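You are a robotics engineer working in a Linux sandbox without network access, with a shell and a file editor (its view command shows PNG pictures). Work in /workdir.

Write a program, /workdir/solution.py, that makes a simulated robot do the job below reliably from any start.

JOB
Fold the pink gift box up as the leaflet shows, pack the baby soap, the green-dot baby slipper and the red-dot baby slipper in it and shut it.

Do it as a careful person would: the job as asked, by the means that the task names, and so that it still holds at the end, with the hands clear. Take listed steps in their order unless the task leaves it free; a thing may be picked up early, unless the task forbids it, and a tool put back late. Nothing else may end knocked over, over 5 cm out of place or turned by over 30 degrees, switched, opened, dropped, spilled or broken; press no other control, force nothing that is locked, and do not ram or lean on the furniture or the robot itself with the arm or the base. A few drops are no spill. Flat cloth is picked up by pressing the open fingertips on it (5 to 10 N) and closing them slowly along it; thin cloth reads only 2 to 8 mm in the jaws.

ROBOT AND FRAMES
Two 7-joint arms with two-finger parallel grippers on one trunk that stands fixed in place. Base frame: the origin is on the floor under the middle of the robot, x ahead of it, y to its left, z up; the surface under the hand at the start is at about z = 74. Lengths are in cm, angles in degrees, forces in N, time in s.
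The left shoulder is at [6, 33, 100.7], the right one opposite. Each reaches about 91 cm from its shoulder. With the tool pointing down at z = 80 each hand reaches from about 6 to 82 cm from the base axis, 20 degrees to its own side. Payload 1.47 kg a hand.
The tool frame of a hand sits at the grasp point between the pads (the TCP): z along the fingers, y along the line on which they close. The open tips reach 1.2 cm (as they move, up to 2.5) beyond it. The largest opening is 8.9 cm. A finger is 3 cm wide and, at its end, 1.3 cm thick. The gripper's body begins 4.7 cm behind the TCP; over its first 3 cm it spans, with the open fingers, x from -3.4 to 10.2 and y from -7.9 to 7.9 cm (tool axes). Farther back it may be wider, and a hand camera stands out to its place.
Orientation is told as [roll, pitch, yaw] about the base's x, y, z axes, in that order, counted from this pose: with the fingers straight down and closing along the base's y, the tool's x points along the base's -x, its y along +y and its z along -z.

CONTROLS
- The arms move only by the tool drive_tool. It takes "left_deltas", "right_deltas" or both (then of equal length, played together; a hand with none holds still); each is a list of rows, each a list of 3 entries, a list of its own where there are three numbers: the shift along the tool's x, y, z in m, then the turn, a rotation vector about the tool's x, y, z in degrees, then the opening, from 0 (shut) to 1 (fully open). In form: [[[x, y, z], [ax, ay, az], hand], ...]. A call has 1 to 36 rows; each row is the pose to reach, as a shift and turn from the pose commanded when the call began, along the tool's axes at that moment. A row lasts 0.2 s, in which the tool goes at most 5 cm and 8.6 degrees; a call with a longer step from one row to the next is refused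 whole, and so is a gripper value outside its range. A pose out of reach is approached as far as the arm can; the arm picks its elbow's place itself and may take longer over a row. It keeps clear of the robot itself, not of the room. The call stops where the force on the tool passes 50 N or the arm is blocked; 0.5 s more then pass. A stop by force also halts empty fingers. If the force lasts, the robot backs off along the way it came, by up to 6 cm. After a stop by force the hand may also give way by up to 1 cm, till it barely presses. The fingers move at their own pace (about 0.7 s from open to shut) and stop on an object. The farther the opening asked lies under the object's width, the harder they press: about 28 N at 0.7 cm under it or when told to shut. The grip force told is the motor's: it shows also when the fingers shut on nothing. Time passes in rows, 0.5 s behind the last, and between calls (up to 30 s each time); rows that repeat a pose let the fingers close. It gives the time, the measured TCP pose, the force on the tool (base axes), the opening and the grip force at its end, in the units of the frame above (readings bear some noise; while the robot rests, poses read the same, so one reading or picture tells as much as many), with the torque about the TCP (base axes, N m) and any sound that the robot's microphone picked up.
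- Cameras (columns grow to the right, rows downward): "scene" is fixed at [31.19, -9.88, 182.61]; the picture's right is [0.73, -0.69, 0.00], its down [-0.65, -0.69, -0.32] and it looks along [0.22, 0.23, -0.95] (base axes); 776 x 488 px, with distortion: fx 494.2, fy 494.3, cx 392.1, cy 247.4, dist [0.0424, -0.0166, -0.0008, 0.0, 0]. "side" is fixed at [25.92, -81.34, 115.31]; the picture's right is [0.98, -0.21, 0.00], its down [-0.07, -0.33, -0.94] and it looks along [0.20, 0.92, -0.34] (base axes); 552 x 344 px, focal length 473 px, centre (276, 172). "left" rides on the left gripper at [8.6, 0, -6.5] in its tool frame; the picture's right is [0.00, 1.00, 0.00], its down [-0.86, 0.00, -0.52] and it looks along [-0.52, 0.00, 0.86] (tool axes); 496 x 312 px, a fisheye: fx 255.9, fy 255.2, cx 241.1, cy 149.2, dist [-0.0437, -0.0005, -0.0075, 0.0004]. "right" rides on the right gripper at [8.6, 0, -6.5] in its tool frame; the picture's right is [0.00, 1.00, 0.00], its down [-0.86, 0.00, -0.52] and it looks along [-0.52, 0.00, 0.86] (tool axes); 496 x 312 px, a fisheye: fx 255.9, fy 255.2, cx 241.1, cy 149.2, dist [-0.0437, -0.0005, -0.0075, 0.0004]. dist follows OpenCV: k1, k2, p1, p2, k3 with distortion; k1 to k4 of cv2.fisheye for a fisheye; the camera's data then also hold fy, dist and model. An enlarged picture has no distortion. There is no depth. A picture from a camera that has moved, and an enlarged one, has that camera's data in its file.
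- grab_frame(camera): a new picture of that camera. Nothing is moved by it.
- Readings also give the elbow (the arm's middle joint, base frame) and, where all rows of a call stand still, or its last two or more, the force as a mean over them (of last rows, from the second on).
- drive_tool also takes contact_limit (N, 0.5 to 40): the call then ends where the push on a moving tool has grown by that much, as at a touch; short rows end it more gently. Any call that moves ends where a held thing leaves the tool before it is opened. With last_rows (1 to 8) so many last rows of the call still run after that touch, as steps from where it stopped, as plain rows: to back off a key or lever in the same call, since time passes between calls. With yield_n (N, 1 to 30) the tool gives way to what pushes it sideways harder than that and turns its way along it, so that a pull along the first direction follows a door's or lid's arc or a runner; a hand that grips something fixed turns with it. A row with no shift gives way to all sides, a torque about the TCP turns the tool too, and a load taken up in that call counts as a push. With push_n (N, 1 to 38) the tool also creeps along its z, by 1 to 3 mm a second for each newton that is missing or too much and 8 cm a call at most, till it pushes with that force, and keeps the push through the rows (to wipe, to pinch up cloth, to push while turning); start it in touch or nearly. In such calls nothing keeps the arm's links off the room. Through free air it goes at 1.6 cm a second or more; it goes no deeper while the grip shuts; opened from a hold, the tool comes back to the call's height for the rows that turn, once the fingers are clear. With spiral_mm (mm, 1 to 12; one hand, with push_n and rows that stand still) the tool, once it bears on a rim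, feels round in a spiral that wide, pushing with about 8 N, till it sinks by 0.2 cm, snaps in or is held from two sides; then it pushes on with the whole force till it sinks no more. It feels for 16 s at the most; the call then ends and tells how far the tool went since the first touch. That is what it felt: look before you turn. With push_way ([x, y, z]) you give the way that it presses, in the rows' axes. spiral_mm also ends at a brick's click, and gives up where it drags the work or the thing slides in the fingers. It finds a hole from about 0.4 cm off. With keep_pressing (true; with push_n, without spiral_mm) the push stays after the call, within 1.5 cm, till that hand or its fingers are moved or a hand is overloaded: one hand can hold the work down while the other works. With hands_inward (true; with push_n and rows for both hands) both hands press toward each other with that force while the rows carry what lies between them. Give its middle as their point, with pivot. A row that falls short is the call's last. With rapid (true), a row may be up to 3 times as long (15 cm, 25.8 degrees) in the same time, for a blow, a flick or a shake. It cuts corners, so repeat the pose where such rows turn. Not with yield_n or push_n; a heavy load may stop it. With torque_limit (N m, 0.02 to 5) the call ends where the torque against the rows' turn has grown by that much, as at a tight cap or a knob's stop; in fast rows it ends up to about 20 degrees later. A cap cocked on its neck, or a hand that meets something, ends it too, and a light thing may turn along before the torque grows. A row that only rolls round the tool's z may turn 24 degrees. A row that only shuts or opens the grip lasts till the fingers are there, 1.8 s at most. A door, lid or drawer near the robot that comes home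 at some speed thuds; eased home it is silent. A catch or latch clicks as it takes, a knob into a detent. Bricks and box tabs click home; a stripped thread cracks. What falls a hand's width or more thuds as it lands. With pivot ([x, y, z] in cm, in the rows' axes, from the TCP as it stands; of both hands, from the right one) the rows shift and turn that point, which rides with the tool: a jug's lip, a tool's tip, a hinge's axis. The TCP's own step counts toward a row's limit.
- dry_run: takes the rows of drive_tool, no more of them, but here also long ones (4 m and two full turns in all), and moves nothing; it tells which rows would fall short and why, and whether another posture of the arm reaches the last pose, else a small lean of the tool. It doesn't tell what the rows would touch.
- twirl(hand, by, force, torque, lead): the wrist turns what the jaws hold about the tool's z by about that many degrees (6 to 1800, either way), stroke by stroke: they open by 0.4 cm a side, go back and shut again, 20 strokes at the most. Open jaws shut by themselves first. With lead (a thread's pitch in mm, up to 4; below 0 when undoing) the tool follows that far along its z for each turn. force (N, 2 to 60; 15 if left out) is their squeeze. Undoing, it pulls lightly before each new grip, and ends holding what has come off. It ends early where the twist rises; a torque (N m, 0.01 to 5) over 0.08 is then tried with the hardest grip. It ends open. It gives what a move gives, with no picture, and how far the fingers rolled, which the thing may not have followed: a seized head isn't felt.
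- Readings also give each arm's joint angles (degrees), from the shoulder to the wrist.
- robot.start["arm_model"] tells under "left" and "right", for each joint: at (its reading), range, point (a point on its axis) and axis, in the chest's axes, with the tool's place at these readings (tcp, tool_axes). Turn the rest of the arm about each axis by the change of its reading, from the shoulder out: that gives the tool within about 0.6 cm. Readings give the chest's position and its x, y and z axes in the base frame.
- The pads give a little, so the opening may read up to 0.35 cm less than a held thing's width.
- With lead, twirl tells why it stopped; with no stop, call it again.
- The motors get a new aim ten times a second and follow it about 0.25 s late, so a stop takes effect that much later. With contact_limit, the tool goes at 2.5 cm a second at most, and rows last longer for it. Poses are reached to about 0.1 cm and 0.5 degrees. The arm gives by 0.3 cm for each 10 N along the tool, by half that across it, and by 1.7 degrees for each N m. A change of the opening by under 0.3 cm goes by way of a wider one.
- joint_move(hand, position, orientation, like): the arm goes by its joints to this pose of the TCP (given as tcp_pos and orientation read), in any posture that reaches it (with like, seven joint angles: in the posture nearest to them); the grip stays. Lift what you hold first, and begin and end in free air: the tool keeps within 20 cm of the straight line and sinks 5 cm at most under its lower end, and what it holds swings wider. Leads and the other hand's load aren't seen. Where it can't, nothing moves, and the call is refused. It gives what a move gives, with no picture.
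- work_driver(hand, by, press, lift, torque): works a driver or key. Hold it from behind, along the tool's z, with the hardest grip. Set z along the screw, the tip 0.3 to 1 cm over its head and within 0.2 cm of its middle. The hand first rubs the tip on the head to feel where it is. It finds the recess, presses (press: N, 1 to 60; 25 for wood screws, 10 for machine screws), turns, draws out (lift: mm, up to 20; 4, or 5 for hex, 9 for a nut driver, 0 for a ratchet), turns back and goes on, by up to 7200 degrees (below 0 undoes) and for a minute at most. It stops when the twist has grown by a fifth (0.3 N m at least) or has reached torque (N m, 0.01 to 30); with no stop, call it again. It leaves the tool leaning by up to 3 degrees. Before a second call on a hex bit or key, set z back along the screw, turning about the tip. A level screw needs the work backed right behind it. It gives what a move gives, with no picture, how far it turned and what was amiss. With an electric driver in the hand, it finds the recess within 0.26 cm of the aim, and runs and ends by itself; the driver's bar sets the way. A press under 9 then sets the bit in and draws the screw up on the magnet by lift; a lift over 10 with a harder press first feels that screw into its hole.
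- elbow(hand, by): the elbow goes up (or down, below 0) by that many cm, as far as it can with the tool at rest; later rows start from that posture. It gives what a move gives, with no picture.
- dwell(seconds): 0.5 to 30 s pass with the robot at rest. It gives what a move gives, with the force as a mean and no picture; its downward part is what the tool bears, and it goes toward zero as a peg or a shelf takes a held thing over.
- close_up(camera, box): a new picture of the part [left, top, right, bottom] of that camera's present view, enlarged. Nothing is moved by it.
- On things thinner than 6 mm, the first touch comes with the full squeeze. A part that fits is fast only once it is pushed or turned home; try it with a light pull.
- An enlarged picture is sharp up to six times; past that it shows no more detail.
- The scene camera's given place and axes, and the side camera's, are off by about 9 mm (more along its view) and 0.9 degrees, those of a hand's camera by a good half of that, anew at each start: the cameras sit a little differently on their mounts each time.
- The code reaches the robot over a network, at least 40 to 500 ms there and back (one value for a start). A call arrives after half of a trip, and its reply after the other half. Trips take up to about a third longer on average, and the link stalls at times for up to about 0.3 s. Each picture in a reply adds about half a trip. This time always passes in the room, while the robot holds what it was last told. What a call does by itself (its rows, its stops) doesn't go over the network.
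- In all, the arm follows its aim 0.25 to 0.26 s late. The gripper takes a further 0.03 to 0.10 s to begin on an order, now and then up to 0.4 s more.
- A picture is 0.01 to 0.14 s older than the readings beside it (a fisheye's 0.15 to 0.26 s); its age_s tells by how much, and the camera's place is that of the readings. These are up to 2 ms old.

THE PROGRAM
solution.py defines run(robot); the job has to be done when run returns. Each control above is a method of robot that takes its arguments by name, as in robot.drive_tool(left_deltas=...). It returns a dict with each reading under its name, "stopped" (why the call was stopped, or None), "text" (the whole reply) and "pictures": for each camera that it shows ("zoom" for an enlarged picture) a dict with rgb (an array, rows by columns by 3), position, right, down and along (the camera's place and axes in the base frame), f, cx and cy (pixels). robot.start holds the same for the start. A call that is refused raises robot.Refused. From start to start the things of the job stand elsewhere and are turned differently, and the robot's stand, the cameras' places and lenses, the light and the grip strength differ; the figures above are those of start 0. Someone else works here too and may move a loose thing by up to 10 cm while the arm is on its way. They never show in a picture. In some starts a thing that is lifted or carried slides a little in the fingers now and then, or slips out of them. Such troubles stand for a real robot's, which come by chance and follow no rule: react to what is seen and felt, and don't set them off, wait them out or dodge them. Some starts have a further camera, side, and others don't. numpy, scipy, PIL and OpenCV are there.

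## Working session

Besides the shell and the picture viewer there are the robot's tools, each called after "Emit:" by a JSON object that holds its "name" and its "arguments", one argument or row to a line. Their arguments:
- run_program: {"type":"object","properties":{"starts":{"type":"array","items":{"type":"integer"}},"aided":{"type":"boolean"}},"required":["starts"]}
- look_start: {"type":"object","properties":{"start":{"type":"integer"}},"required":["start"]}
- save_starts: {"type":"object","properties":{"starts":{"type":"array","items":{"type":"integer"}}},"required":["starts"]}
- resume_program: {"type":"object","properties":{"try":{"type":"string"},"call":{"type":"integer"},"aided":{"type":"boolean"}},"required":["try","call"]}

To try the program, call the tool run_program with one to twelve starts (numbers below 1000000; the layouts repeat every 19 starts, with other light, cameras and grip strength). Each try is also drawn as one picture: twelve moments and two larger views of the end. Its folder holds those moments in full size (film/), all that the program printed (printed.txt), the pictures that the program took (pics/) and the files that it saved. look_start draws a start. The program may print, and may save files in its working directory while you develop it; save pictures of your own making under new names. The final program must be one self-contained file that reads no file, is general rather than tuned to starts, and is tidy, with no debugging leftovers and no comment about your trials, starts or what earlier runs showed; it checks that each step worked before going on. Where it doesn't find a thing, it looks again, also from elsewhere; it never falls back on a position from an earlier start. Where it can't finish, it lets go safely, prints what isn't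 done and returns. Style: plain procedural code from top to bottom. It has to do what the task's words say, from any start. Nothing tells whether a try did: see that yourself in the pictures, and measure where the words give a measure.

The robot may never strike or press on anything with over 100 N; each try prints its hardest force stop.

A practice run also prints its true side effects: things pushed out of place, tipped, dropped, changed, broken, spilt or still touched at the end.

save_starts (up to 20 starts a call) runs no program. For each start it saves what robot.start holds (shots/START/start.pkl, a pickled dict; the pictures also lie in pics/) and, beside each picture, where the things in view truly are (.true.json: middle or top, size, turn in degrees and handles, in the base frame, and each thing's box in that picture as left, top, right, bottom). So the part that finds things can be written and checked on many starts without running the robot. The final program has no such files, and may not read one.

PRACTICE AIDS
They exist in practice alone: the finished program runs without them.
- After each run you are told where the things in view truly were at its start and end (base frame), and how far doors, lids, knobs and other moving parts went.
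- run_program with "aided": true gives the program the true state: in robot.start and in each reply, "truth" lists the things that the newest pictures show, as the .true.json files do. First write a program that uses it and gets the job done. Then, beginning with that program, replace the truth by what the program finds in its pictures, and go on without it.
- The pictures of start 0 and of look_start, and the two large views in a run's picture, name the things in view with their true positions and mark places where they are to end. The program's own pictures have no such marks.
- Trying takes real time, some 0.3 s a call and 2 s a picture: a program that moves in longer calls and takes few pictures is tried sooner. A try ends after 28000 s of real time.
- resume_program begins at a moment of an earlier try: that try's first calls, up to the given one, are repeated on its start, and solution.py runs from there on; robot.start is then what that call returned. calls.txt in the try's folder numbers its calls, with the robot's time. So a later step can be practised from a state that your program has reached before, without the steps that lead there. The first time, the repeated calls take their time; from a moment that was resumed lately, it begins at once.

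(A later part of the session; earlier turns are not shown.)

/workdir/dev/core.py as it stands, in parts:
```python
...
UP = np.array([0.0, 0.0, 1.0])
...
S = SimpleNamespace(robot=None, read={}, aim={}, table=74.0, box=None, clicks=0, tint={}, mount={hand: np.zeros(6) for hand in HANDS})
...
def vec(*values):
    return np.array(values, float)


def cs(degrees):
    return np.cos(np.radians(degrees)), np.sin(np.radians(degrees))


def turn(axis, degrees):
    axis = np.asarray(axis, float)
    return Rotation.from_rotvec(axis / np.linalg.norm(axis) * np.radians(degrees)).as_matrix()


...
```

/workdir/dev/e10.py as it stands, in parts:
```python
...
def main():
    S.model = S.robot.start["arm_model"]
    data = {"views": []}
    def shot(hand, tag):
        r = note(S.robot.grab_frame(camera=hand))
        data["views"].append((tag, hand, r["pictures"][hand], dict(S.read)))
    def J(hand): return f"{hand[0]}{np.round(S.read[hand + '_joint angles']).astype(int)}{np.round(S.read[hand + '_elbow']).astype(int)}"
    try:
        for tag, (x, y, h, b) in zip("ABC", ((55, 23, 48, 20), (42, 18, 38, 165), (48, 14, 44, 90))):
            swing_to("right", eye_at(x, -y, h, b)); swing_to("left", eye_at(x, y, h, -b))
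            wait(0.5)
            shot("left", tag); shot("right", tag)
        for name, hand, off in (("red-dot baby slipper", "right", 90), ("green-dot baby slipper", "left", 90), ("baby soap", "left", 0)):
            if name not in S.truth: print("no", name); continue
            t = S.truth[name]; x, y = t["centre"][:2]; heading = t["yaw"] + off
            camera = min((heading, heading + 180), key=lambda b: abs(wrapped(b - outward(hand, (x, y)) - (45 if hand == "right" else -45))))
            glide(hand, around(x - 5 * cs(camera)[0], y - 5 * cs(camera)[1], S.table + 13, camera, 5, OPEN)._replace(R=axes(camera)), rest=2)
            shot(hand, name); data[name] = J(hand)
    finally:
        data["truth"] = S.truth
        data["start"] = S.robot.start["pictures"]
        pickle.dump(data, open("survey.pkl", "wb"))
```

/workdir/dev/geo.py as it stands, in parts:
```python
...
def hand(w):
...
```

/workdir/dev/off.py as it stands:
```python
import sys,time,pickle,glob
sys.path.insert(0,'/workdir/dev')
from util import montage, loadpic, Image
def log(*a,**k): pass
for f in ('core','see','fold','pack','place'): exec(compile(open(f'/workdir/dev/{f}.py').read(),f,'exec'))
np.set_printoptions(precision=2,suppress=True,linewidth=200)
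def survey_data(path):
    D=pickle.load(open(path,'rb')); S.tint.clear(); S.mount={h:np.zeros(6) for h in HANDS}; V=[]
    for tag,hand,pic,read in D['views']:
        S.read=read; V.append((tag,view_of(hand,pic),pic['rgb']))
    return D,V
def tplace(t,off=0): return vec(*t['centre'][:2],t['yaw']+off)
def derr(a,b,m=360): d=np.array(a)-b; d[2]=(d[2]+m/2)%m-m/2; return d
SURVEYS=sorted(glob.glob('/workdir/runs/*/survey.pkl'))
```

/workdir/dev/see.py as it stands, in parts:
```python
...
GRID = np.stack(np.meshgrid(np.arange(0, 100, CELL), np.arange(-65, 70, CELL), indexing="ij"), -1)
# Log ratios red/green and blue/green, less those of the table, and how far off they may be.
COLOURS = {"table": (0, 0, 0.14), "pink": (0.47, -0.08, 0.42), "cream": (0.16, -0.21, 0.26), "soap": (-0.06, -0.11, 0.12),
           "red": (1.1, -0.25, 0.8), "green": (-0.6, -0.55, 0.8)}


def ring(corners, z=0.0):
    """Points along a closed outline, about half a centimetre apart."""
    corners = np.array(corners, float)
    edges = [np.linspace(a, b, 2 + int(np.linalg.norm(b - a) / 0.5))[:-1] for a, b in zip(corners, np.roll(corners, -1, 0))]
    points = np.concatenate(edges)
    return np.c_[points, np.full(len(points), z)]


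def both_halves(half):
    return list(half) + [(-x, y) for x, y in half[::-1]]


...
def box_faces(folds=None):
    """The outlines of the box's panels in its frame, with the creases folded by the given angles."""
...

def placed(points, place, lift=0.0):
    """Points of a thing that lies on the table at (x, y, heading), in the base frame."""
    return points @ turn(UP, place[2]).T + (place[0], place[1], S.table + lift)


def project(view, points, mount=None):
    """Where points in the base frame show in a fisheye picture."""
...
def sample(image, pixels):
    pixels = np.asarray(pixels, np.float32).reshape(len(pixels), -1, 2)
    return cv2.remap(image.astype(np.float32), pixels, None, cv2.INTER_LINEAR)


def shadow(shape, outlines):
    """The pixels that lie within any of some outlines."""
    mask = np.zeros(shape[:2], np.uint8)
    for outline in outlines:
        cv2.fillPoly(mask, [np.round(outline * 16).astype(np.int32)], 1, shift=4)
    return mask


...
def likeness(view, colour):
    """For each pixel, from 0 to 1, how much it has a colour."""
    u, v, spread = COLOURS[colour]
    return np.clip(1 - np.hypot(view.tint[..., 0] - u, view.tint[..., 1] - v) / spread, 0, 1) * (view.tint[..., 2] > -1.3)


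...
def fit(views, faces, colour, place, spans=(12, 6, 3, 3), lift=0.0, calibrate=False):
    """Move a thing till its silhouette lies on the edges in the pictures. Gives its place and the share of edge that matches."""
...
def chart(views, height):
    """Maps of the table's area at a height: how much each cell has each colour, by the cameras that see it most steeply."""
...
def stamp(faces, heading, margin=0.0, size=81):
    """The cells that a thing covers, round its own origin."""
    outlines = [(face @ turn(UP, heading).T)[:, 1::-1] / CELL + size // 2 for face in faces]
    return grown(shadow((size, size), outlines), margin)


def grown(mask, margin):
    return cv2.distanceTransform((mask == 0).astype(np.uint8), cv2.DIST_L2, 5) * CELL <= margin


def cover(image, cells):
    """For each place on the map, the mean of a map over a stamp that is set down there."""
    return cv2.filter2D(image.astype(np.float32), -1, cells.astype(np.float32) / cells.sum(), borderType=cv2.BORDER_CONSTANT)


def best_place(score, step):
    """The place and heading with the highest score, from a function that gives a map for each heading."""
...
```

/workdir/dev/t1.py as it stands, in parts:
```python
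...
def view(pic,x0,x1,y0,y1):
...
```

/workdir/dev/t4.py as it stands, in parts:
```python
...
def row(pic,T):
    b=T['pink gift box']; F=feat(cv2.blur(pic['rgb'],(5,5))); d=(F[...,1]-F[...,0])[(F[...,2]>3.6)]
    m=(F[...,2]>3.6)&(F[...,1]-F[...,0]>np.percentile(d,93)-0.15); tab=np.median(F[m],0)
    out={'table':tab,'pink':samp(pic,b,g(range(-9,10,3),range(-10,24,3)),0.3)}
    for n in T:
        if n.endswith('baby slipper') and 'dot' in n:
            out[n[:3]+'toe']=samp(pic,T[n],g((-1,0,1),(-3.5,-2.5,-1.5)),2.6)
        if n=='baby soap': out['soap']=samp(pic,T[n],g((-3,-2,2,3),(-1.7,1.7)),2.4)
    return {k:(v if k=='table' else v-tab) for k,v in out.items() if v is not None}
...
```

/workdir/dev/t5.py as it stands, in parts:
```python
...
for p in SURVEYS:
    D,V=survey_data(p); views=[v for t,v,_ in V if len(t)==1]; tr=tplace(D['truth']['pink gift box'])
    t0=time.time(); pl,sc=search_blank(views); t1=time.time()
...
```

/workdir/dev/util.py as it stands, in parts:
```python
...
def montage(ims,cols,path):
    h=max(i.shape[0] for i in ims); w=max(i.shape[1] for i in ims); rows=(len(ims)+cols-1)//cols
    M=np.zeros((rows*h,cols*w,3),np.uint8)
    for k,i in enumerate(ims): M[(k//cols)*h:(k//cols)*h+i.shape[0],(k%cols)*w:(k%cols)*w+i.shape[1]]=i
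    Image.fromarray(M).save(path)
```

View /workdir/v.png

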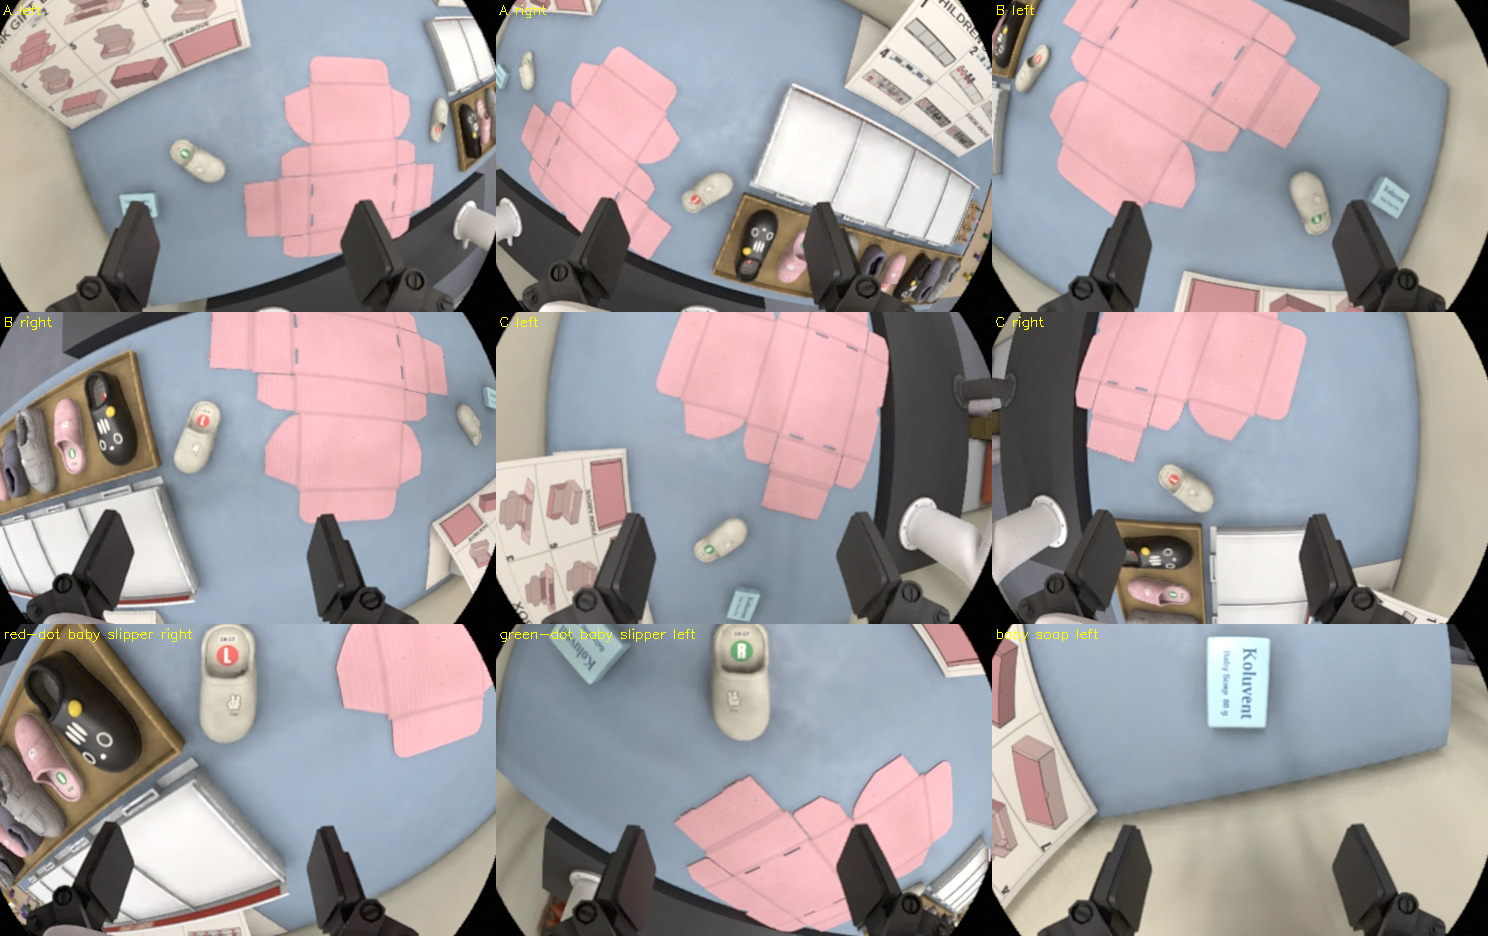

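```bash
cd /workdir/dev; cat > t7.py <<'E'
from off import *
ims=[]
for p in SURVEYS:
    D,V=survey_data(p); views=[v for t,v,_ in V if len(t)==1]; tr=tplace(D['truth']['pink gift box'])
    fit(views,box_faces(),'pink',tr,calibrate=True)
    print(p[14:26],S.tint)
    for name in ("red-dot baby slipper","green-dot baby slipper","baby soap"):
        if name not in D['truth']: print('no',name); continue
        pl=tplace(D['truth'][name]); out=[]
        for t,v,rgb in V:
            pts=placed(np.array([(0.55,3.0,0.9),(0,-1.0,3.0)] if 'slip' in name else [(3.0,1.8,2.4),(0,0,2.4)]),pl)
            px=project(v,pts)
            if sample(v.clear,px).min()<0.99: continue
            out.append((t[0]+v.hand[0],sample(v.tint,px)[:,0]))
            if t==name:
                xs=np.arange(-8,8,0.04); X,Y=np.meshgrid(xs,-xs); 
                for z in (1.0,):
                    P=placed(np.dstack([X,Y,np.full_like(X,z)]),pl); im=sample(rgb,project(v,P)); im=(255*(im/np.percentile(rgb,99)).clip(0,1)).astype(np.uint8)
                    for k in range(-8,9): 
                        for j in range(-8,9): cv2.circle(im,(int((k+8)*25),int((j+8)*25)),1,(255,0,0) if k*j else (0,0,0),-1)
                    loc=(v.position-vec(pl[0],pl[1],74))@turn(UP,pl[2]); cv2.putText(im,str(loc.round(1)),(3,14),0,0.45,(255,255,0),1)
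                    ims.append(im)
        print('  ',name[:5],*[f"{a}{b[0].round(2)}" for a,b in out])
        print('       ',*[f"{a}{b[1].round(2)}" for a,b in out])
montage(ims,4,'/workdir/v.png')
E
python3 t7.py | sed 's/\[ /[/g; s/  */ /g' | cut -c1-190
```

```text
056_start12/ {'left': array([-0.2 , 0.18, 4.72], dtype=float32), 'right': array([-0.21, 0.17, 4.82], dtype=float32)}
 red-d Al[0.46 -0.21 0.06] Ar[0.88 -0.23 -0.46] Bl[0.53 -0.21 -0.06] Br[0.85 -0.21 -0.33] rr[1.02 -0.19 -0.61]
 Al[0.16 -0.18 0.4 ] Ar[0.17 -0.19 0.28] Bl[0.16 -0.17 0.36] Br[0.17 -0.19 0.36] rr[0.17 -0.2 0.15]
 green Al[-0.11 -0.41 0.06] Ar[0.07 -0.3 0.02] Br[0.05 -0.31 0.06] gl[-0.39 -0.54 0.17] bl[-0.29 -0.49 0.13]
 Al[0.17 -0.21 0.25] Ar[0.17 -0.22 0.17] Br[0.17 -0.22 0.26] gl[0.17 -0.21 0.43] bl[0.17 -0.21 0.44]
 baby Al[-0.06 -0.09 0.43] Ar[-0.05 -0.08 0.26] Bl[-0.06 -0.09 0.45] Br[-0.05 -0.09 0.34] bl[-0.04 -0.09 0.61]
 Al[-0.09 -0.07 0.34] Ar[-0.07 -0.07 0.19] Bl[-0.06 -0.07 0.38] Br[-0.05 -0.07 0.3 ] bl[-0.02 -0.09 0.63]
056_start17/ {'left': array([-0.17, 0.12, 4.54], dtype=float32), 'right': array([-0.16, 0.16, 4.46], dtype=float32)}
 red-d Al[0.51 -0.2 0.09] Ar[0.84 -0.23 -0.47] Bl[0.6 -0.22 -0.02] Br[0.93 -0.21 -0.31] rr[1.09 -0.2 -0.48]
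 Al[0.16 -0.19 0.42] Ar[0.16 -0.22 0.25] Bl[0.16 -0.2 0.39] Br[0.16 -0.21 0.34] rr[0.16 -0.21 0.34]
 green Al[-0.08 -0.37 0.17] Ar[0.06 -0.31 0.09] Br[0.07 -0.29 0.19] gl[-0.11 -0.36 0.27]
 Al[0.16 -0.21 0.29] Ar[0.16 -0.21 0.18] Br[0.16 -0.23 0.38] gl[0.18 -0.22 0.1 ]
 baby Bl[-0.04 -0.09 0.24] gl[-0.04 -0.1 0.26] bl[-0.05 -0.11 0.28]
 Bl[-0.08 -0.09 0.27] gl[-0.07 -0.09 0.23] bl[-0.05 -0.09 0.37]
056_start2/s {'left': array([-0.2 , 0.2 , 4.38], dtype=float32), 'right': array([-0.22, 0.21, 4.68], dtype=float32)}
 red-d Al[0.47 -0.22 0.19] Ar[0.51 -0.23 0.02] Bl[0.52 -0.22 0.15] Br[0.52 -0.23 -0.05] rr[0.98 -0.21 -0.51]
 Al[0.16 -0.2 0.47] Ar[0.16 -0.2 0.3 ] Bl[0.17 -0.19 0.48] Br[0.17 -0.2 0.26] rr[0.16 -0.21 0.2 ]
 green Al[-0.19 -0.44 0. ] Ar[0.16 -0.22 0.18] Br[0.16 -0.22 0.17] gl[-0.44 -0.58 0. ]
 Al[0.17 -0.21 0.24] Ar[0.16 -0.22 0.18] Br[0.16 -0.22 0.17] gl[0.17 -0.22 0.26]
 baby Al[-0.05 -0.1 0.43] Ar[-0.04 -0.07 0.15] Br[-0.04 -0.08 0.16] gl[-0.05 -0.1 0.5 ] bl[-0.01 -0.11 0.57]
 Al[-0.08 -0.07 0.37] Ar[-0.09 -0.07 0.21] Br[-0.08 -0.07 0.19] gl[-0.12 -0.05 0.31] bl[-0.02 -0.1 0.44]
056_start3/s {'left': array([-0.21, 0.2 , 4.54], dtype=float32), 'right': array([-0.16, 0.18, 4.53], dtype=float32)}
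 red-d Al[0.59 -0.2 0.07] Ar[0.89 -0.2 -0.3 ] Bl[0.59 -0.2 0.07] Br[0.95 -0.19 -0.39] rr[1. -0.22 -0.43]
 Al[0.16 -0.2 0.44] Ar[0.16 -0.22 0.4 ] Bl[0.16 -0.19 0.39] Br[0.16 -0.22 0.39] rr[0.16 -0.22 0.29]
 green Al[-0.19 -0.4 0.25] Ar[-0.03 -0.36 0.12] Br[-0.12 -0.44 -0.01] gl[-0.45 -0.53 0.06] bl[-0.37 -0.55 -0.05]
 Al[0.16 -0.22 0.29] Ar[0.17 -0.22 0.26] Br[0.17 -0.23 0.23] gl[0.16 -0.23 0.16] bl[0.16 -0.24 0.2 ]
 baby Al[-0.05 -0.09 0.45] Br[-0.03 -0.07 0.27] gl[-0.04 -0.09 0.52] bl[-0.04 -0.1 0.53]
 Al[-0.07 -0.09 0.49] Br[-0.09 -0.06 0.33] gl[-0.06 -0.09 0.57] bl[0.08 -0.11 0.76]
066_start19/ {'left': array([-0.19, 0.17, 4.57], dtype=float32), 'right': array([-0.23, 0.21, 4.66], dtype=float32)}
 red-d Al[0.62 -0.21 -0.04] Ar[0.84 -0.22 -0.28] Bl[0.49 -0.22 0.02] Br[0.84 -0.22 -0.32] Cr[0.8 -0.21 -0.23] rr[1.06 -0.19 -0.25]
 Al[0.15 -0.2 0.31] Ar[0.16 -0.21 0.27] Bl[0.15 -0.19 0.41] Br[0.16 -0.21 0.35] Cr[0.16 -0.21 0.29] rr[0.16 -0.22 0.43]
 green Al[-0.09 -0.4 0.02] Ar[-0.02 -0.35 0.02] Bl[-0.32 -0.53 -0.03] Br[-0.01 -0.35 0.08] Cl[-0.12 -0.42 -0. ] gl[-0.42 -0.55 0.03] bl[-0.34 -0.53 0.06]
 Al[0.16 -0.23 0.18] Ar[0.15 -0.22 0.14] Bl[0.17 -0.25 0.08] Br[0.16 -0.21 0.11] Cl[0.16 -0.23 0.18] gl[0.16 -0.23 0.25] bl[0.16 -0.22 0.3 ]
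 baby Al[-0.07 -0.1 0.45] Ar[-0.04 -0.1 0.38] Cl[-0.06 -0.09 0.44] bl[-0.08 -0.09 0.47]
 Al[-0.06 -0.09 0.44] Ar[-0.07 -0.08 0.36] Cl[-0.06 -0.08 0.43] bl[-0.08 -0.09 0.46]
066_start22/ {'left': array([-0.25, 0.22, 4.8 ], dtype=float32), 'right': array([-0.24, 0.22, 4.73], dtype=float32)}
 red-d Al[0.57 -0.2 0.05] Ar[0.87 -0.2 -0.3 ] Bl[0.63 -0.2 -0.07] Br[1. -0.19 -0.36] Cr[0.91 -0.2 -0.26] rr[1.12 -0.21 -0.47]
 Al[0.16 -0.2 0.43] Ar[0.17 -0.21 0.36] Bl[0.17 -0.2 0.42] Br[0.17 -0.21 0.42] Cr[0.17 -0.21 0.43] rr[0.17 -0.21 0.36]
 green Al[-0.26 -0.44 0.16] Ar[-0.01 -0.34 0.04] Cl[-0.36 -0.5 0.14] gl[-0.46 -0.53 0.3 ]
 Al[0.16 -0.21 0.25] Ar[0.16 -0.22 0.26] Cl[0.16 -0.22 0.3 ] gl[0.16 -0.21 0.29]
 baby Al[-0.05 -0.1 0.47] Br[-0.02 -0.07 0.27] gl[-0.05 -0.09 0.62] bl[0.08 -0.21 0.74]
 Al[-0.07 -0.08 0.48] Br[-0.08 -0.07 0.35] gl[-0.05 -0.1 0.63] bl[-0.02 -0.09 0.52]
066_start36/ {'left': array([-0.12, 0.11, 4.53], dtype=float32), 'right': array([-0.12, 0.12, 4.6 ], dtype=float32)}
 red-d Al[0.57 -0.21 -0.02] Ar[0.86 -0.24 -0.48] Bl[0.6 -0.21 0.11] Br[0.98 -0.21 -0.33] Cr[0.95 -0.22 -0.43] rr[1.07 -0.19 -0.41]
 Al[0.15 -0.2 0.34] Ar[0.15 -0.22 0.21] Bl[0.15 -0.21 0.41] Br[0.16 -0.21 0.35] Cr[0.16 -0.22 0.27] rr[0.16 -0.22 0.26]
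 green Al[-0.15 -0.4 0.18] Ar[0.02 -0.32 0.17] Bl[-0.2 -0.45 0.02] Br[0.1 -0.29 0.03] Cl[-0.18 -0.43 0.18] gl[-0.03 -0.3 0.52]
 Al[0.16 -0.21 0.29] Ar[0.15 -0.2 0.26] Bl[0.17 -0.23 0.13] Br[0.17 -0.22 0.09] Cl[0.16 -0.21 0.34] gl[0.16 -0.22 0.18]
 baby Bl[-0.06 -0.1 0.32] gl[-0.04 -0.11 0.17] bl[-0.07 -0.09 0.4 ]
 Bl[-0.09 -0.08 0.25] gl[-0.07 -0.09 0.13] bl[-0.07 -0.08 0.43]
```

View /workdir/v.png

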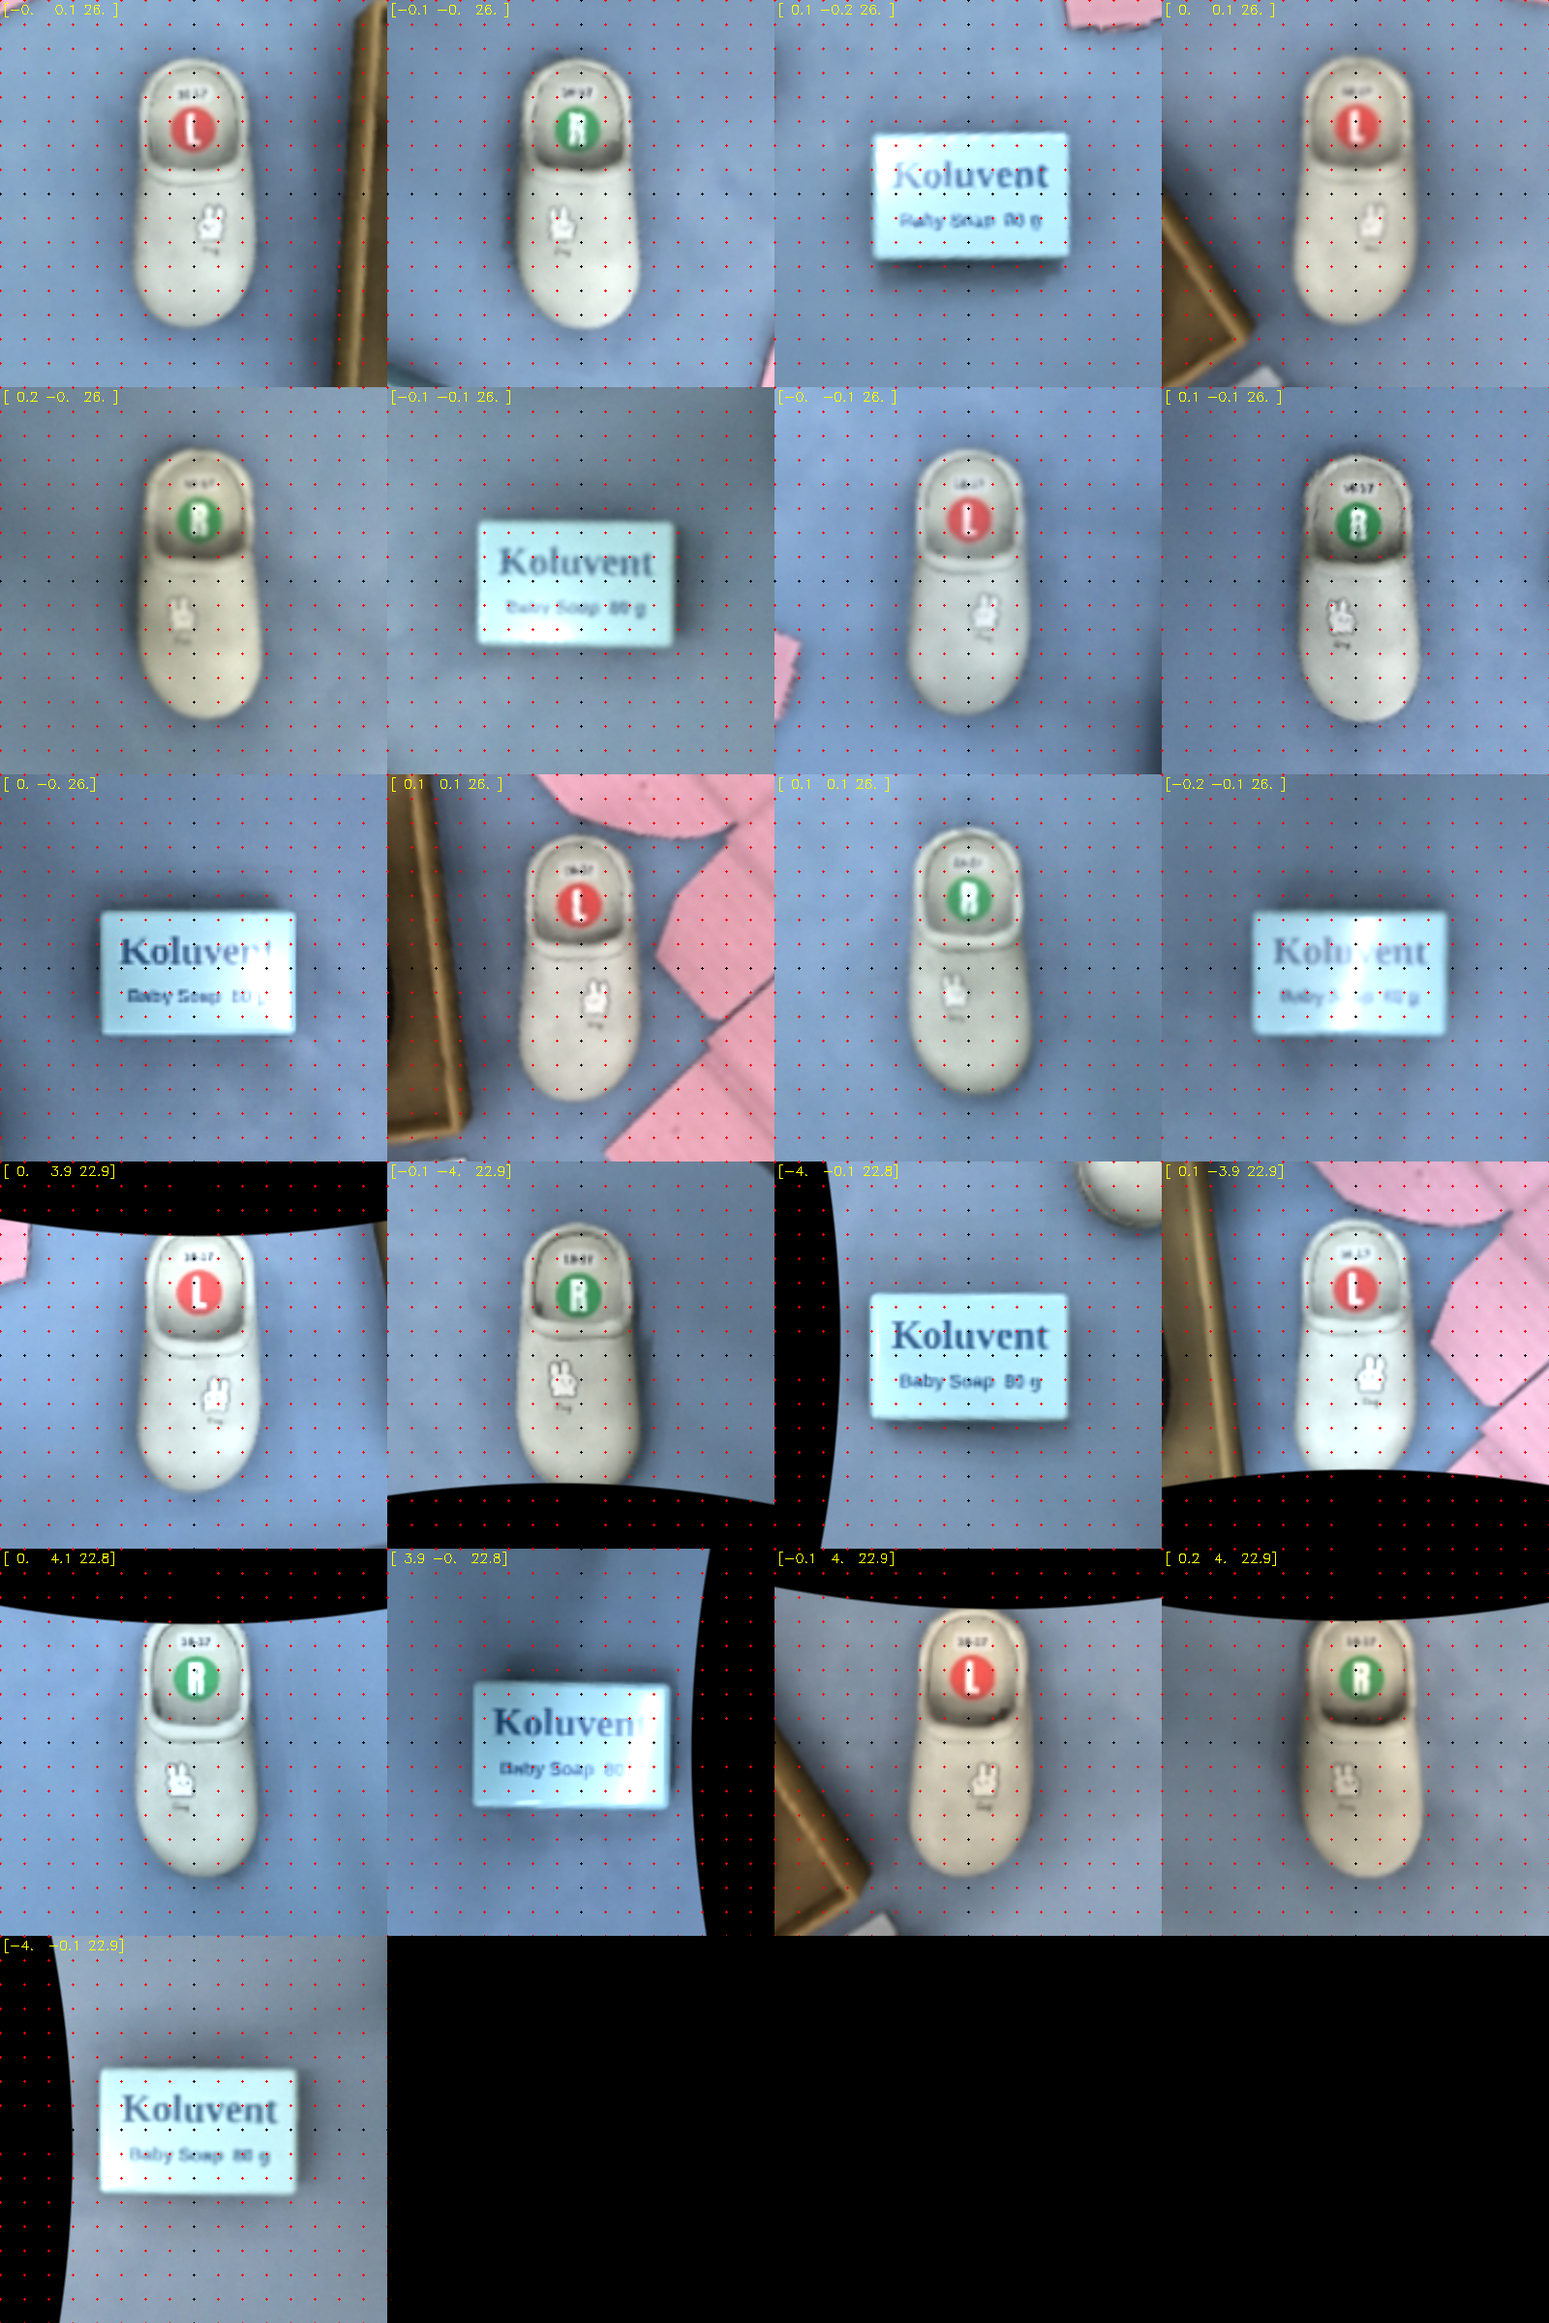

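```bash
cd /workdir/dev; python3 - <<'E'
s=open('see.py').read()
s=s.replace('''"red": (1.1, -0.25, 0.8), "green": (-0.6, -0.55, 0.8)}''','''"red": (0.95, -0.21, 0.55), "green": (-0.35, -0.52, 0.55)}''')
s=s.replace('''def placed(points''','''SOLE = both_halves([(1.0, -5.35), (1.8, -4.7), (2.35, -3.7), (2.5, -2.5), (2.42, -1), (2.25, 1), (2.15, 3.5), (1.8, 4.6), (1.0, 5.4)])
SLIPPER = [ring(SOLE, 0.4), ring(SOLE, 1.4), ring(both_halves([(1.2, -4), (1.8, -2.5), (1.8, 0.8)]), 2.4), ring(both_halves([(0.7, -1.5), (0.8, 0.8)]), 3.1)]
DOT = [ring([vec(*cs(angle)) + (0, 2.65) for angle in range(0, 360, 45)])]
BAR = [ring(both_halves([(2.5, -3.9), (2.5, 3.9)]), z) for z in (0.1, 1.2, 2.4)]
Item = namedtuple("Item", "name faces colour dot spot")
ITEMS = (Item("baby soap", BAR, "soap", None, (0, 0.3, 0.1)),
         Item("green-dot baby slipper", SLIPPER, "cream", "green", (-5.6, 0.4, 1.65)),
         Item("red-dot baby slipper", SLIPPER, "cream", "red", (5.6, 0.4, 1.65)))


def placed(points''')
s+='''

def search_item(views, item):
    """The best match for an item's colour and shape, with its dot in the heel and with table or card around it."""
    maps = chart(views, 1.2 if item.dot else 2.0)
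    ground = np.minimum(maps["table"] + maps["pink"], 1)

    def score(heading):
        body, dot = stamp(item.faces, heading), stamp(DOT, heading)
        match = cover(maps[item.colour], body & ~dot) * cover(ground, stamp(item.faces, heading, 2) & ~stamp(item.faces, heading, 0.8))
        return match * np.minimum(4 * cover(maps[item.dot], dot), 1) if item.dot else match

    return best_place(score, 10)
'''
open('see.py','w').write(s)
E
cat > t8.py <<'E'
from off import *
for p in SURVEYS:
    D,V=survey_data(p); views=[v for t,v,_ in V if len(t)==1]; tr=tplace(D['truth']['pink gift box'])
    fit(views,box_faces(),'pink',tr,calibrate=True)
    for it in ITEMS:
        tr=tplace(D['truth'][it.name],0 if it.dot else 90); m=360 if it.dot else 180
        t0=time.time(); pl,sc=search_item(views,it); t1=time.time()
        p2,q=fit(views,it.faces,it.colour,pl,(6,3,3))
        blind=[v._replace(clear=v.clear&(grown(shadow(v.clear.shape,[project(v,placed(f,tr)) for f in it.faces]),3)==0)) for v in views]
        pl3,sc3=search_item(blind,it)
        out=f"{p[14:25]} {it.name[:5]} {derr(pl,tr,m)} {sc:.2f} next {sc3:.2f} | {derr(p2,tr,m)} {q:.2f}"
        for t,v,_ in V:
            if t==it.name:
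                p3,q=fit([v],it.faces,it.colour,vec(*p2)+(0.5,0.5,5)); out+=f" | {derr(p3,tr,m)} {q:.2f} s={search_item([v],it)[1]:.2f}"
        print(out,round(t1-t0,1))
E
python3 t8.py | sed 's/\[ /[/g; s/  */ /g'
```

```text
056_start12 baby [0. 0. -1.] 0.69 next 0.00 | [-0.14 0.13 0.68] 0.76 | [-0.08 0.16 0.47] 0.75 s=0.57 1.3
056_start12 green [-0.2 -0.1 6. ] 0.85 next -0.00 | [-0.14 -0.07 0.36] 0.89 | [-0.07 0.18 1.91] 0.84 s=0.88 1.5
056_start12 red-d [0.1 0. -4. ] 0.87 next 0.04 | [0.18 0.16 0.29] 0.90 | [0.09 0.02 -0.69] 0.95 s=0.87 1.5
056_start17 baby [0.2 -0.4 4. ] 0.66 next 0.00 | [0.13 0.53 -2.58] 0.66 | [0.1 -0.18 -0.44] 0.95 s=0.67 1.1
056_start17 green [-0.1 -0.3 3. ] 0.62 next 0.00 | [-0.08 -0.47 -0.19] 0.91 | [0.11 -0.26 1.39] 0.85 s=0.89 1.5
056_start17 red-d [0.1 0.2 4. ] 0.65 next 0.01 | [-0.08 0.2 -2.88] 0.92 | [-0.14 0.13 -3.05] 0.87 s=0.89 1.5
056_start2/ baby [-0.2 0. 0. ] 0.70 next 0.00 | [0.33 0.45 0.7 ] 0.71 | [0.96 1.18 -2.03] 0.41 s=0.59 1.1
056_start2/ green [0.2 -0.3 2. ] 0.91 next 0.00 | [0.07 -0.37 0.84] 1.00 | [0.07 -0.29 1.29] 0.98 s=0.88 1.5
056_start2/ red-d [-0.5 0.1 -9. ] 0.59 next 0.22 | [-0.27 0.22 -0.85] 0.97 | [-0.04 -0. -1.52] 0.97 s=0.87 1.5
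056_start3/ baby [-0.6 -0.2 7. ] 0.64 next 0.00 | [0.19 0.15 -0.64] 0.74 | [-0.17 -0.19 0.21] 0.89 s=0.41 1.0
056_start3/ green [-0.2 0.3 7. ] 0.77 next 0.01 | [-0.12 -0.42 1.13] 1.00 | [-0.09 -0.27 2.25] 0.94 s=0.88 1.5
056_start3/ red-d [0. 0.6 7. ] 0.73 next 0.42 | [-0.08 0.3 -1.03] 0.86 | [-0.05 -0.06 -0.99] 0.85 s=0.82 1.5
066_start19 baby [0. 0. 2.] 0.68 next 0.00 | [0.17 0.02 -0.86] 0.66 | [0.21 -0.08 -0.21] 0.96 s=0.62 1.1
066_start19 green [0.2 -0.4 1. ] 0.93 next 0.01 | [0.08 -0.19 1.29] 0.96 | [0.2 -0. 0.87] 0.95 s=0.67 1.8
066_start19 red-d [0.1 0.1 1. ] 0.92 next 0.06 | [-0.01 0.07 -0.98] 0.94 | [-0.01 -0.22 -2.11] 0.94 s=0.70 1.6
066_start22 baby [-0.1 -0.2 -3. ] 0.64 next 0.00 | [0.47 0.05 -0.46] 0.71 | [-0.15 -0.12 -1.02] 0.91 s=0.43 1.1
066_start22 green [-0.3 -0.2 7. ] 0.88 next 0.01 | [-0.08 -0.51 0.91] 0.99 | [-0.11 -0.07 1.9 ] 0.91 s=0.68 1.9
066_start22 red-d [0. 0.1 7. ] 0.76 next 0.42 | [-0.2 0.15 -1.12] 0.89 | [-0.1 0.02 -1.21] 0.97 s=0.65 1.7
066_start36 baby [0.2 -0.4 -6. ] 0.52 next 0.00 | [0.48 1.23 -2.33] 0.87 | [0.53 1.68 -0.72] 0.44 s=0.56 1.2
066_start36 green [-0.1 -0.3 3. ] 0.77 next 0.01 | [0.12 -0.31 -0.28] 0.91 | [0.17 -0.09 2.74] 0.90 s=0.66 2.1
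066_start36 red-d [0.1 0.2 4. ] 0.85 next 0.07 | [0.09 0.16 -3.11] 0.93 | [-0.11 0.31 -2.27] 0.91 s=0.72 2.1
```

```bash
cd /workdir/dev; cat > t9.py <<'E'
from off import *
ims=[]
it=ITEMS[0]
for p in SURVEYS:
    D,V=survey_data(p); views=[v for t,v,_ in V if len(t)==1]; tr=tplace(D['truth']['pink gift box'])
    fit(views,box_faces(),'pink',tr,calibrate=True)
    tr=tplace(D['truth'][it.name],90)
    for t,v,rgb in V:
        if t==it.name:
            c=project(v,placed(np.array([[0,0,1.2]]),tr))[0].astype(int); sl=(slice(max(0,c[1]-60),c[1]+60),slice(c[0]-55,c[0]+55))
            g=lambda a: np.dstack([(255*a.clip(0,1)).astype(np.uint8)]*3)
            for im in (rgb,g(likeness(v,'soap')),g(0.5+3*v.tint[...,0]),g(0.5+3*v.tint[...,1]),g(0.3+0.7*v.tint[...,2]),g((rgb.max(2)>248)*1.0)):
                ims.append(cv2.resize(im[sl],None,fx=1.4,fy=1.4))
    if p[14:25] in('056_start3/','066_start22','056_start2/'):
        i2=ITEMS[2]; tr=tplace(D['truth'][i2.name])
        blind=[v._replace(clear=v.clear&(grown(shadow(v.clear.shape,[project(v,placed(f,tr)) for f in i2.faces]),3)==0)) for v in views]
        print(search_item(blind,i2),tr,tplace(D['truth'][ITEMS[1].name]))
montage(ims,6,'/workdir/v.png')
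E
python3 t9.py
```

```text
((np.float64(84.5), np.float64(-39.5), -130), np.float32(0.21936521)) [ 59.  -25.1 -81. ] [ 51.3  41.8 -12. ]
((np.float64(78.5), np.float64(-33.0), -100), np.float32(0.4232349)) [ 52.5 -24.6  83. ] [ 55.2  37.7 163. ]
((np.float64(78.5), np.float64(-33.5), -100), np.float32(0.4240519)) [ 52.5 -24.6  83. ] [ 55.3  37.7 163. ]
```

View /workdir/v.png

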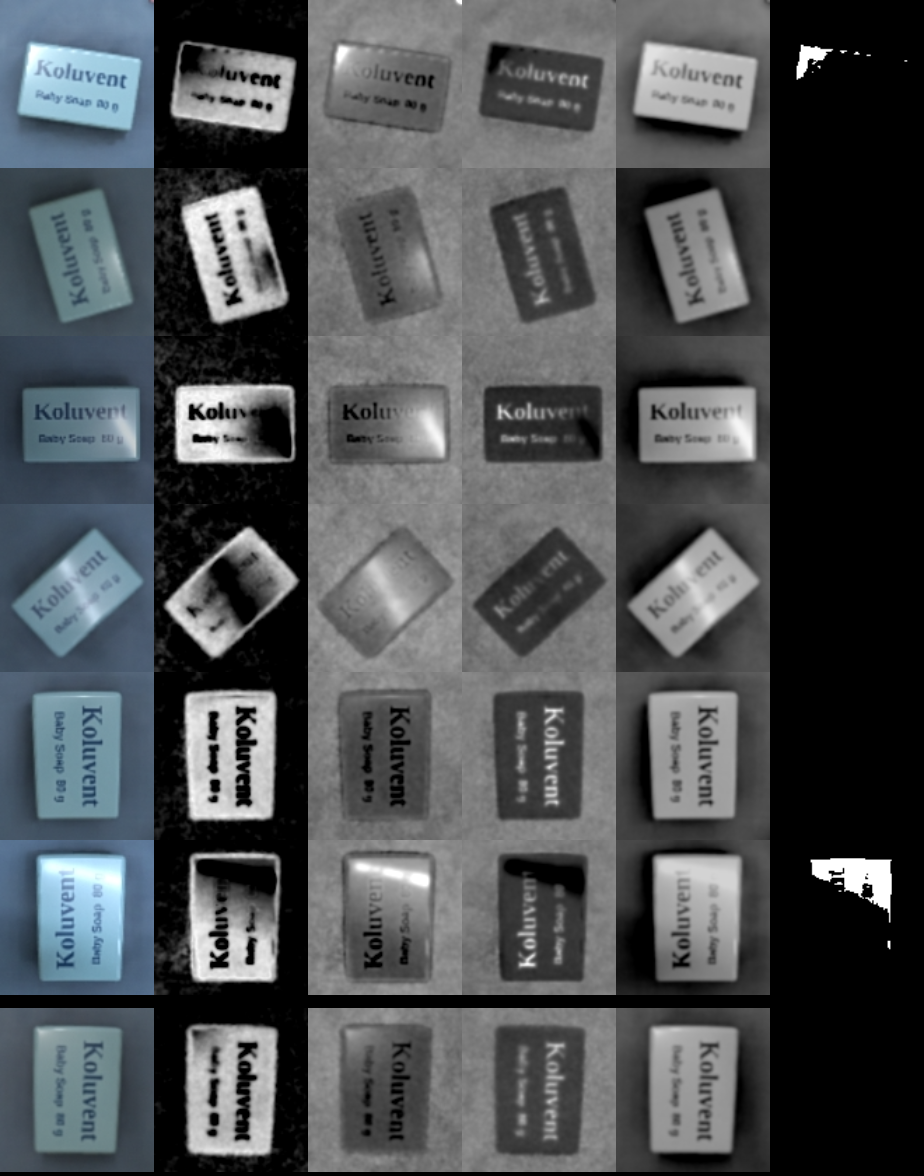

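```bash
cd /workdir/dev; python3 - <<'E'
s=open('see.py').read()
a=s.index('COLOURS = {'); b=s.index('def ring')
s=s[:a]+'''COLOURS = {"table": (0, 0, 0.16, 0.12), "pink": (0.47, -0.08, 0.42, 0.42), "cream": (0.16, -0.21, 0.26, 0.26), "soap": (-0.04, -0.115, 0.24, 0.12),
           "red": (0.95, -0.21, 0.55, 0.55), "green": (-0.35, -0.52, 0.55, 0.55)}


'''+s[b:]
s=s.replace('''    u, v, spread = COLOURS[colour]
    return np.clip(1 - np.hypot(view.tint[..., 0] - u, view.tint[..., 1] - v) / spread, 0, 1) * (view.tint[..., 2] > -1.3)''','''    off = np.linalg.norm((view.tint[..., :2] - COLOURS[colour][:2]) / COLOURS[colour][2:], axis=-1)
    return np.clip(1 - off, 0, 1) * (view.tint[..., 2] > -1.3)''')
s=s.replace('''~stamp(item.faces, heading, 0.8))''','''~stamp(item.faces, heading, 0.8)) ** 2''')
s+='''

def bare_table(views):
    """The cells in which some picture shows the table itself."""
    points = np.dstack([GRID, np.full(GRID.shape[:2], S.table)])
    seen = [sample(cv2.blur(likeness(view, "table"), (3, 3)) * view.clear, project(view, points)) > 0.5 for view in views]
    return np.any(seen, axis=0)
'''
open('see.py','w').write(s)
E
cat > t8.py <<'E'
from off import *
ims=[]
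for p in SURVEYS:
    D,V=survey_data(p); views=[v for t,v,_ in V if len(t)==1]; tr=tplace(D['truth']['pink gift box'])
    fit(views,box_faces(),'pink',tr,calibrate=True)
    m=chart(views,0.2); b=bare_table(views)
    ims.append(cv2.resize((255*np.dstack([m['pink'],m['table']*0.6,b*1.0])[::-1,::-1]).astype(np.uint8),None,fx=1.6,fy=1.6,interpolation=0))
    for it in ITEMS:
        tr=tplace(D['truth'][it.name],0 if it.dot else 90); m=360 if it.dot else 180
        t0=time.time(); pl,sc=search_item(views,it); t1=time.time()
        p2,q=fit(views,it.faces,it.colour,pl,(6,3,3))
        blind=[v._replace(clear=v.clear&(grown(shadow(v.clear.shape,[project(v,placed(f,tr)) for f in it.faces]),3)==0)) for v in views]
        pl3,sc3=search_item(blind,it)
        out=f"{p[14:25]} {it.name[:5]} {sc:.2f} next {sc3:.2f} | {derr(p2,tr,m)} {q:.2f}"
        for t,v,_ in V:
            if t==it.name:
                pl,sc=search_item([v],it); p3,q=fit([v],it.faces,it.colour,pl,(6,3,3)); out+=f" | {derr(p3,tr,m)} {q:.2f} s={sc:.2f}"
        if not it.dot or sc3>0.1: print(out)
montage(ims,3,'/workdir/v.png')
E
python3 t8.py | sed 's/\[ /[/g; s/  */ /g'
```

```text
056_start12 baby 0.68 next 0.03 | [-0.12 0.11 0.46] 0.75 | [-0.08 0.15 0.39] 0.95 s=0.67
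056_start17 baby 0.60 next 0.03 | [0.18 0.61 -3.59] 0.67 | [0.1 -0.18 -0.31] 0.97 s=0.72
056_start2/ baby 0.69 next 0.04 | [0.34 0.46 0.47] 0.70 | [0.09 -0.23 -0.01] 0.93 s=0.72
056_start2/ red-d 0.57 next 0.12 | [-0.27 0.22 -0.85] 0.97 | [-0.04 -0. -1.59] 0.98 s=0.87
056_start3/ baby 0.61 next 0.03 | [0.23 0.17 -0.62] 0.72 | [-0.16 -0.18 -0.06] 0.93 s=0.69
056_start3/ red-d 0.63 next 0.24 | [-0.08 0.3 -1.19] 0.86 | [-0.05 -0.07 -1.33] 0.93 s=0.77
066_start19 baby 0.66 next 0.03 | [0.15 0.01 -0.71] 0.66 | [-0.03 0.14 -0.32] 0.49 s=0.60
066_start22 baby 0.62 next 0.04 | [0.49 0.04 -0.65] 0.71 | [-1.44 -0.38 -1.19] 0.51 s=0.48
066_start22 red-d 0.67 next 0.24 | [-0.2 0.15 -1.12] 0.89 | [-0.1 0.01 -1.14] 0.97 s=0.51
066_start36 baby 0.45 next 0.03 | [0.47 1.18 -2.9 ] 0.87 | [0.1 -0. -0.76] 0.95 s=0.52
```

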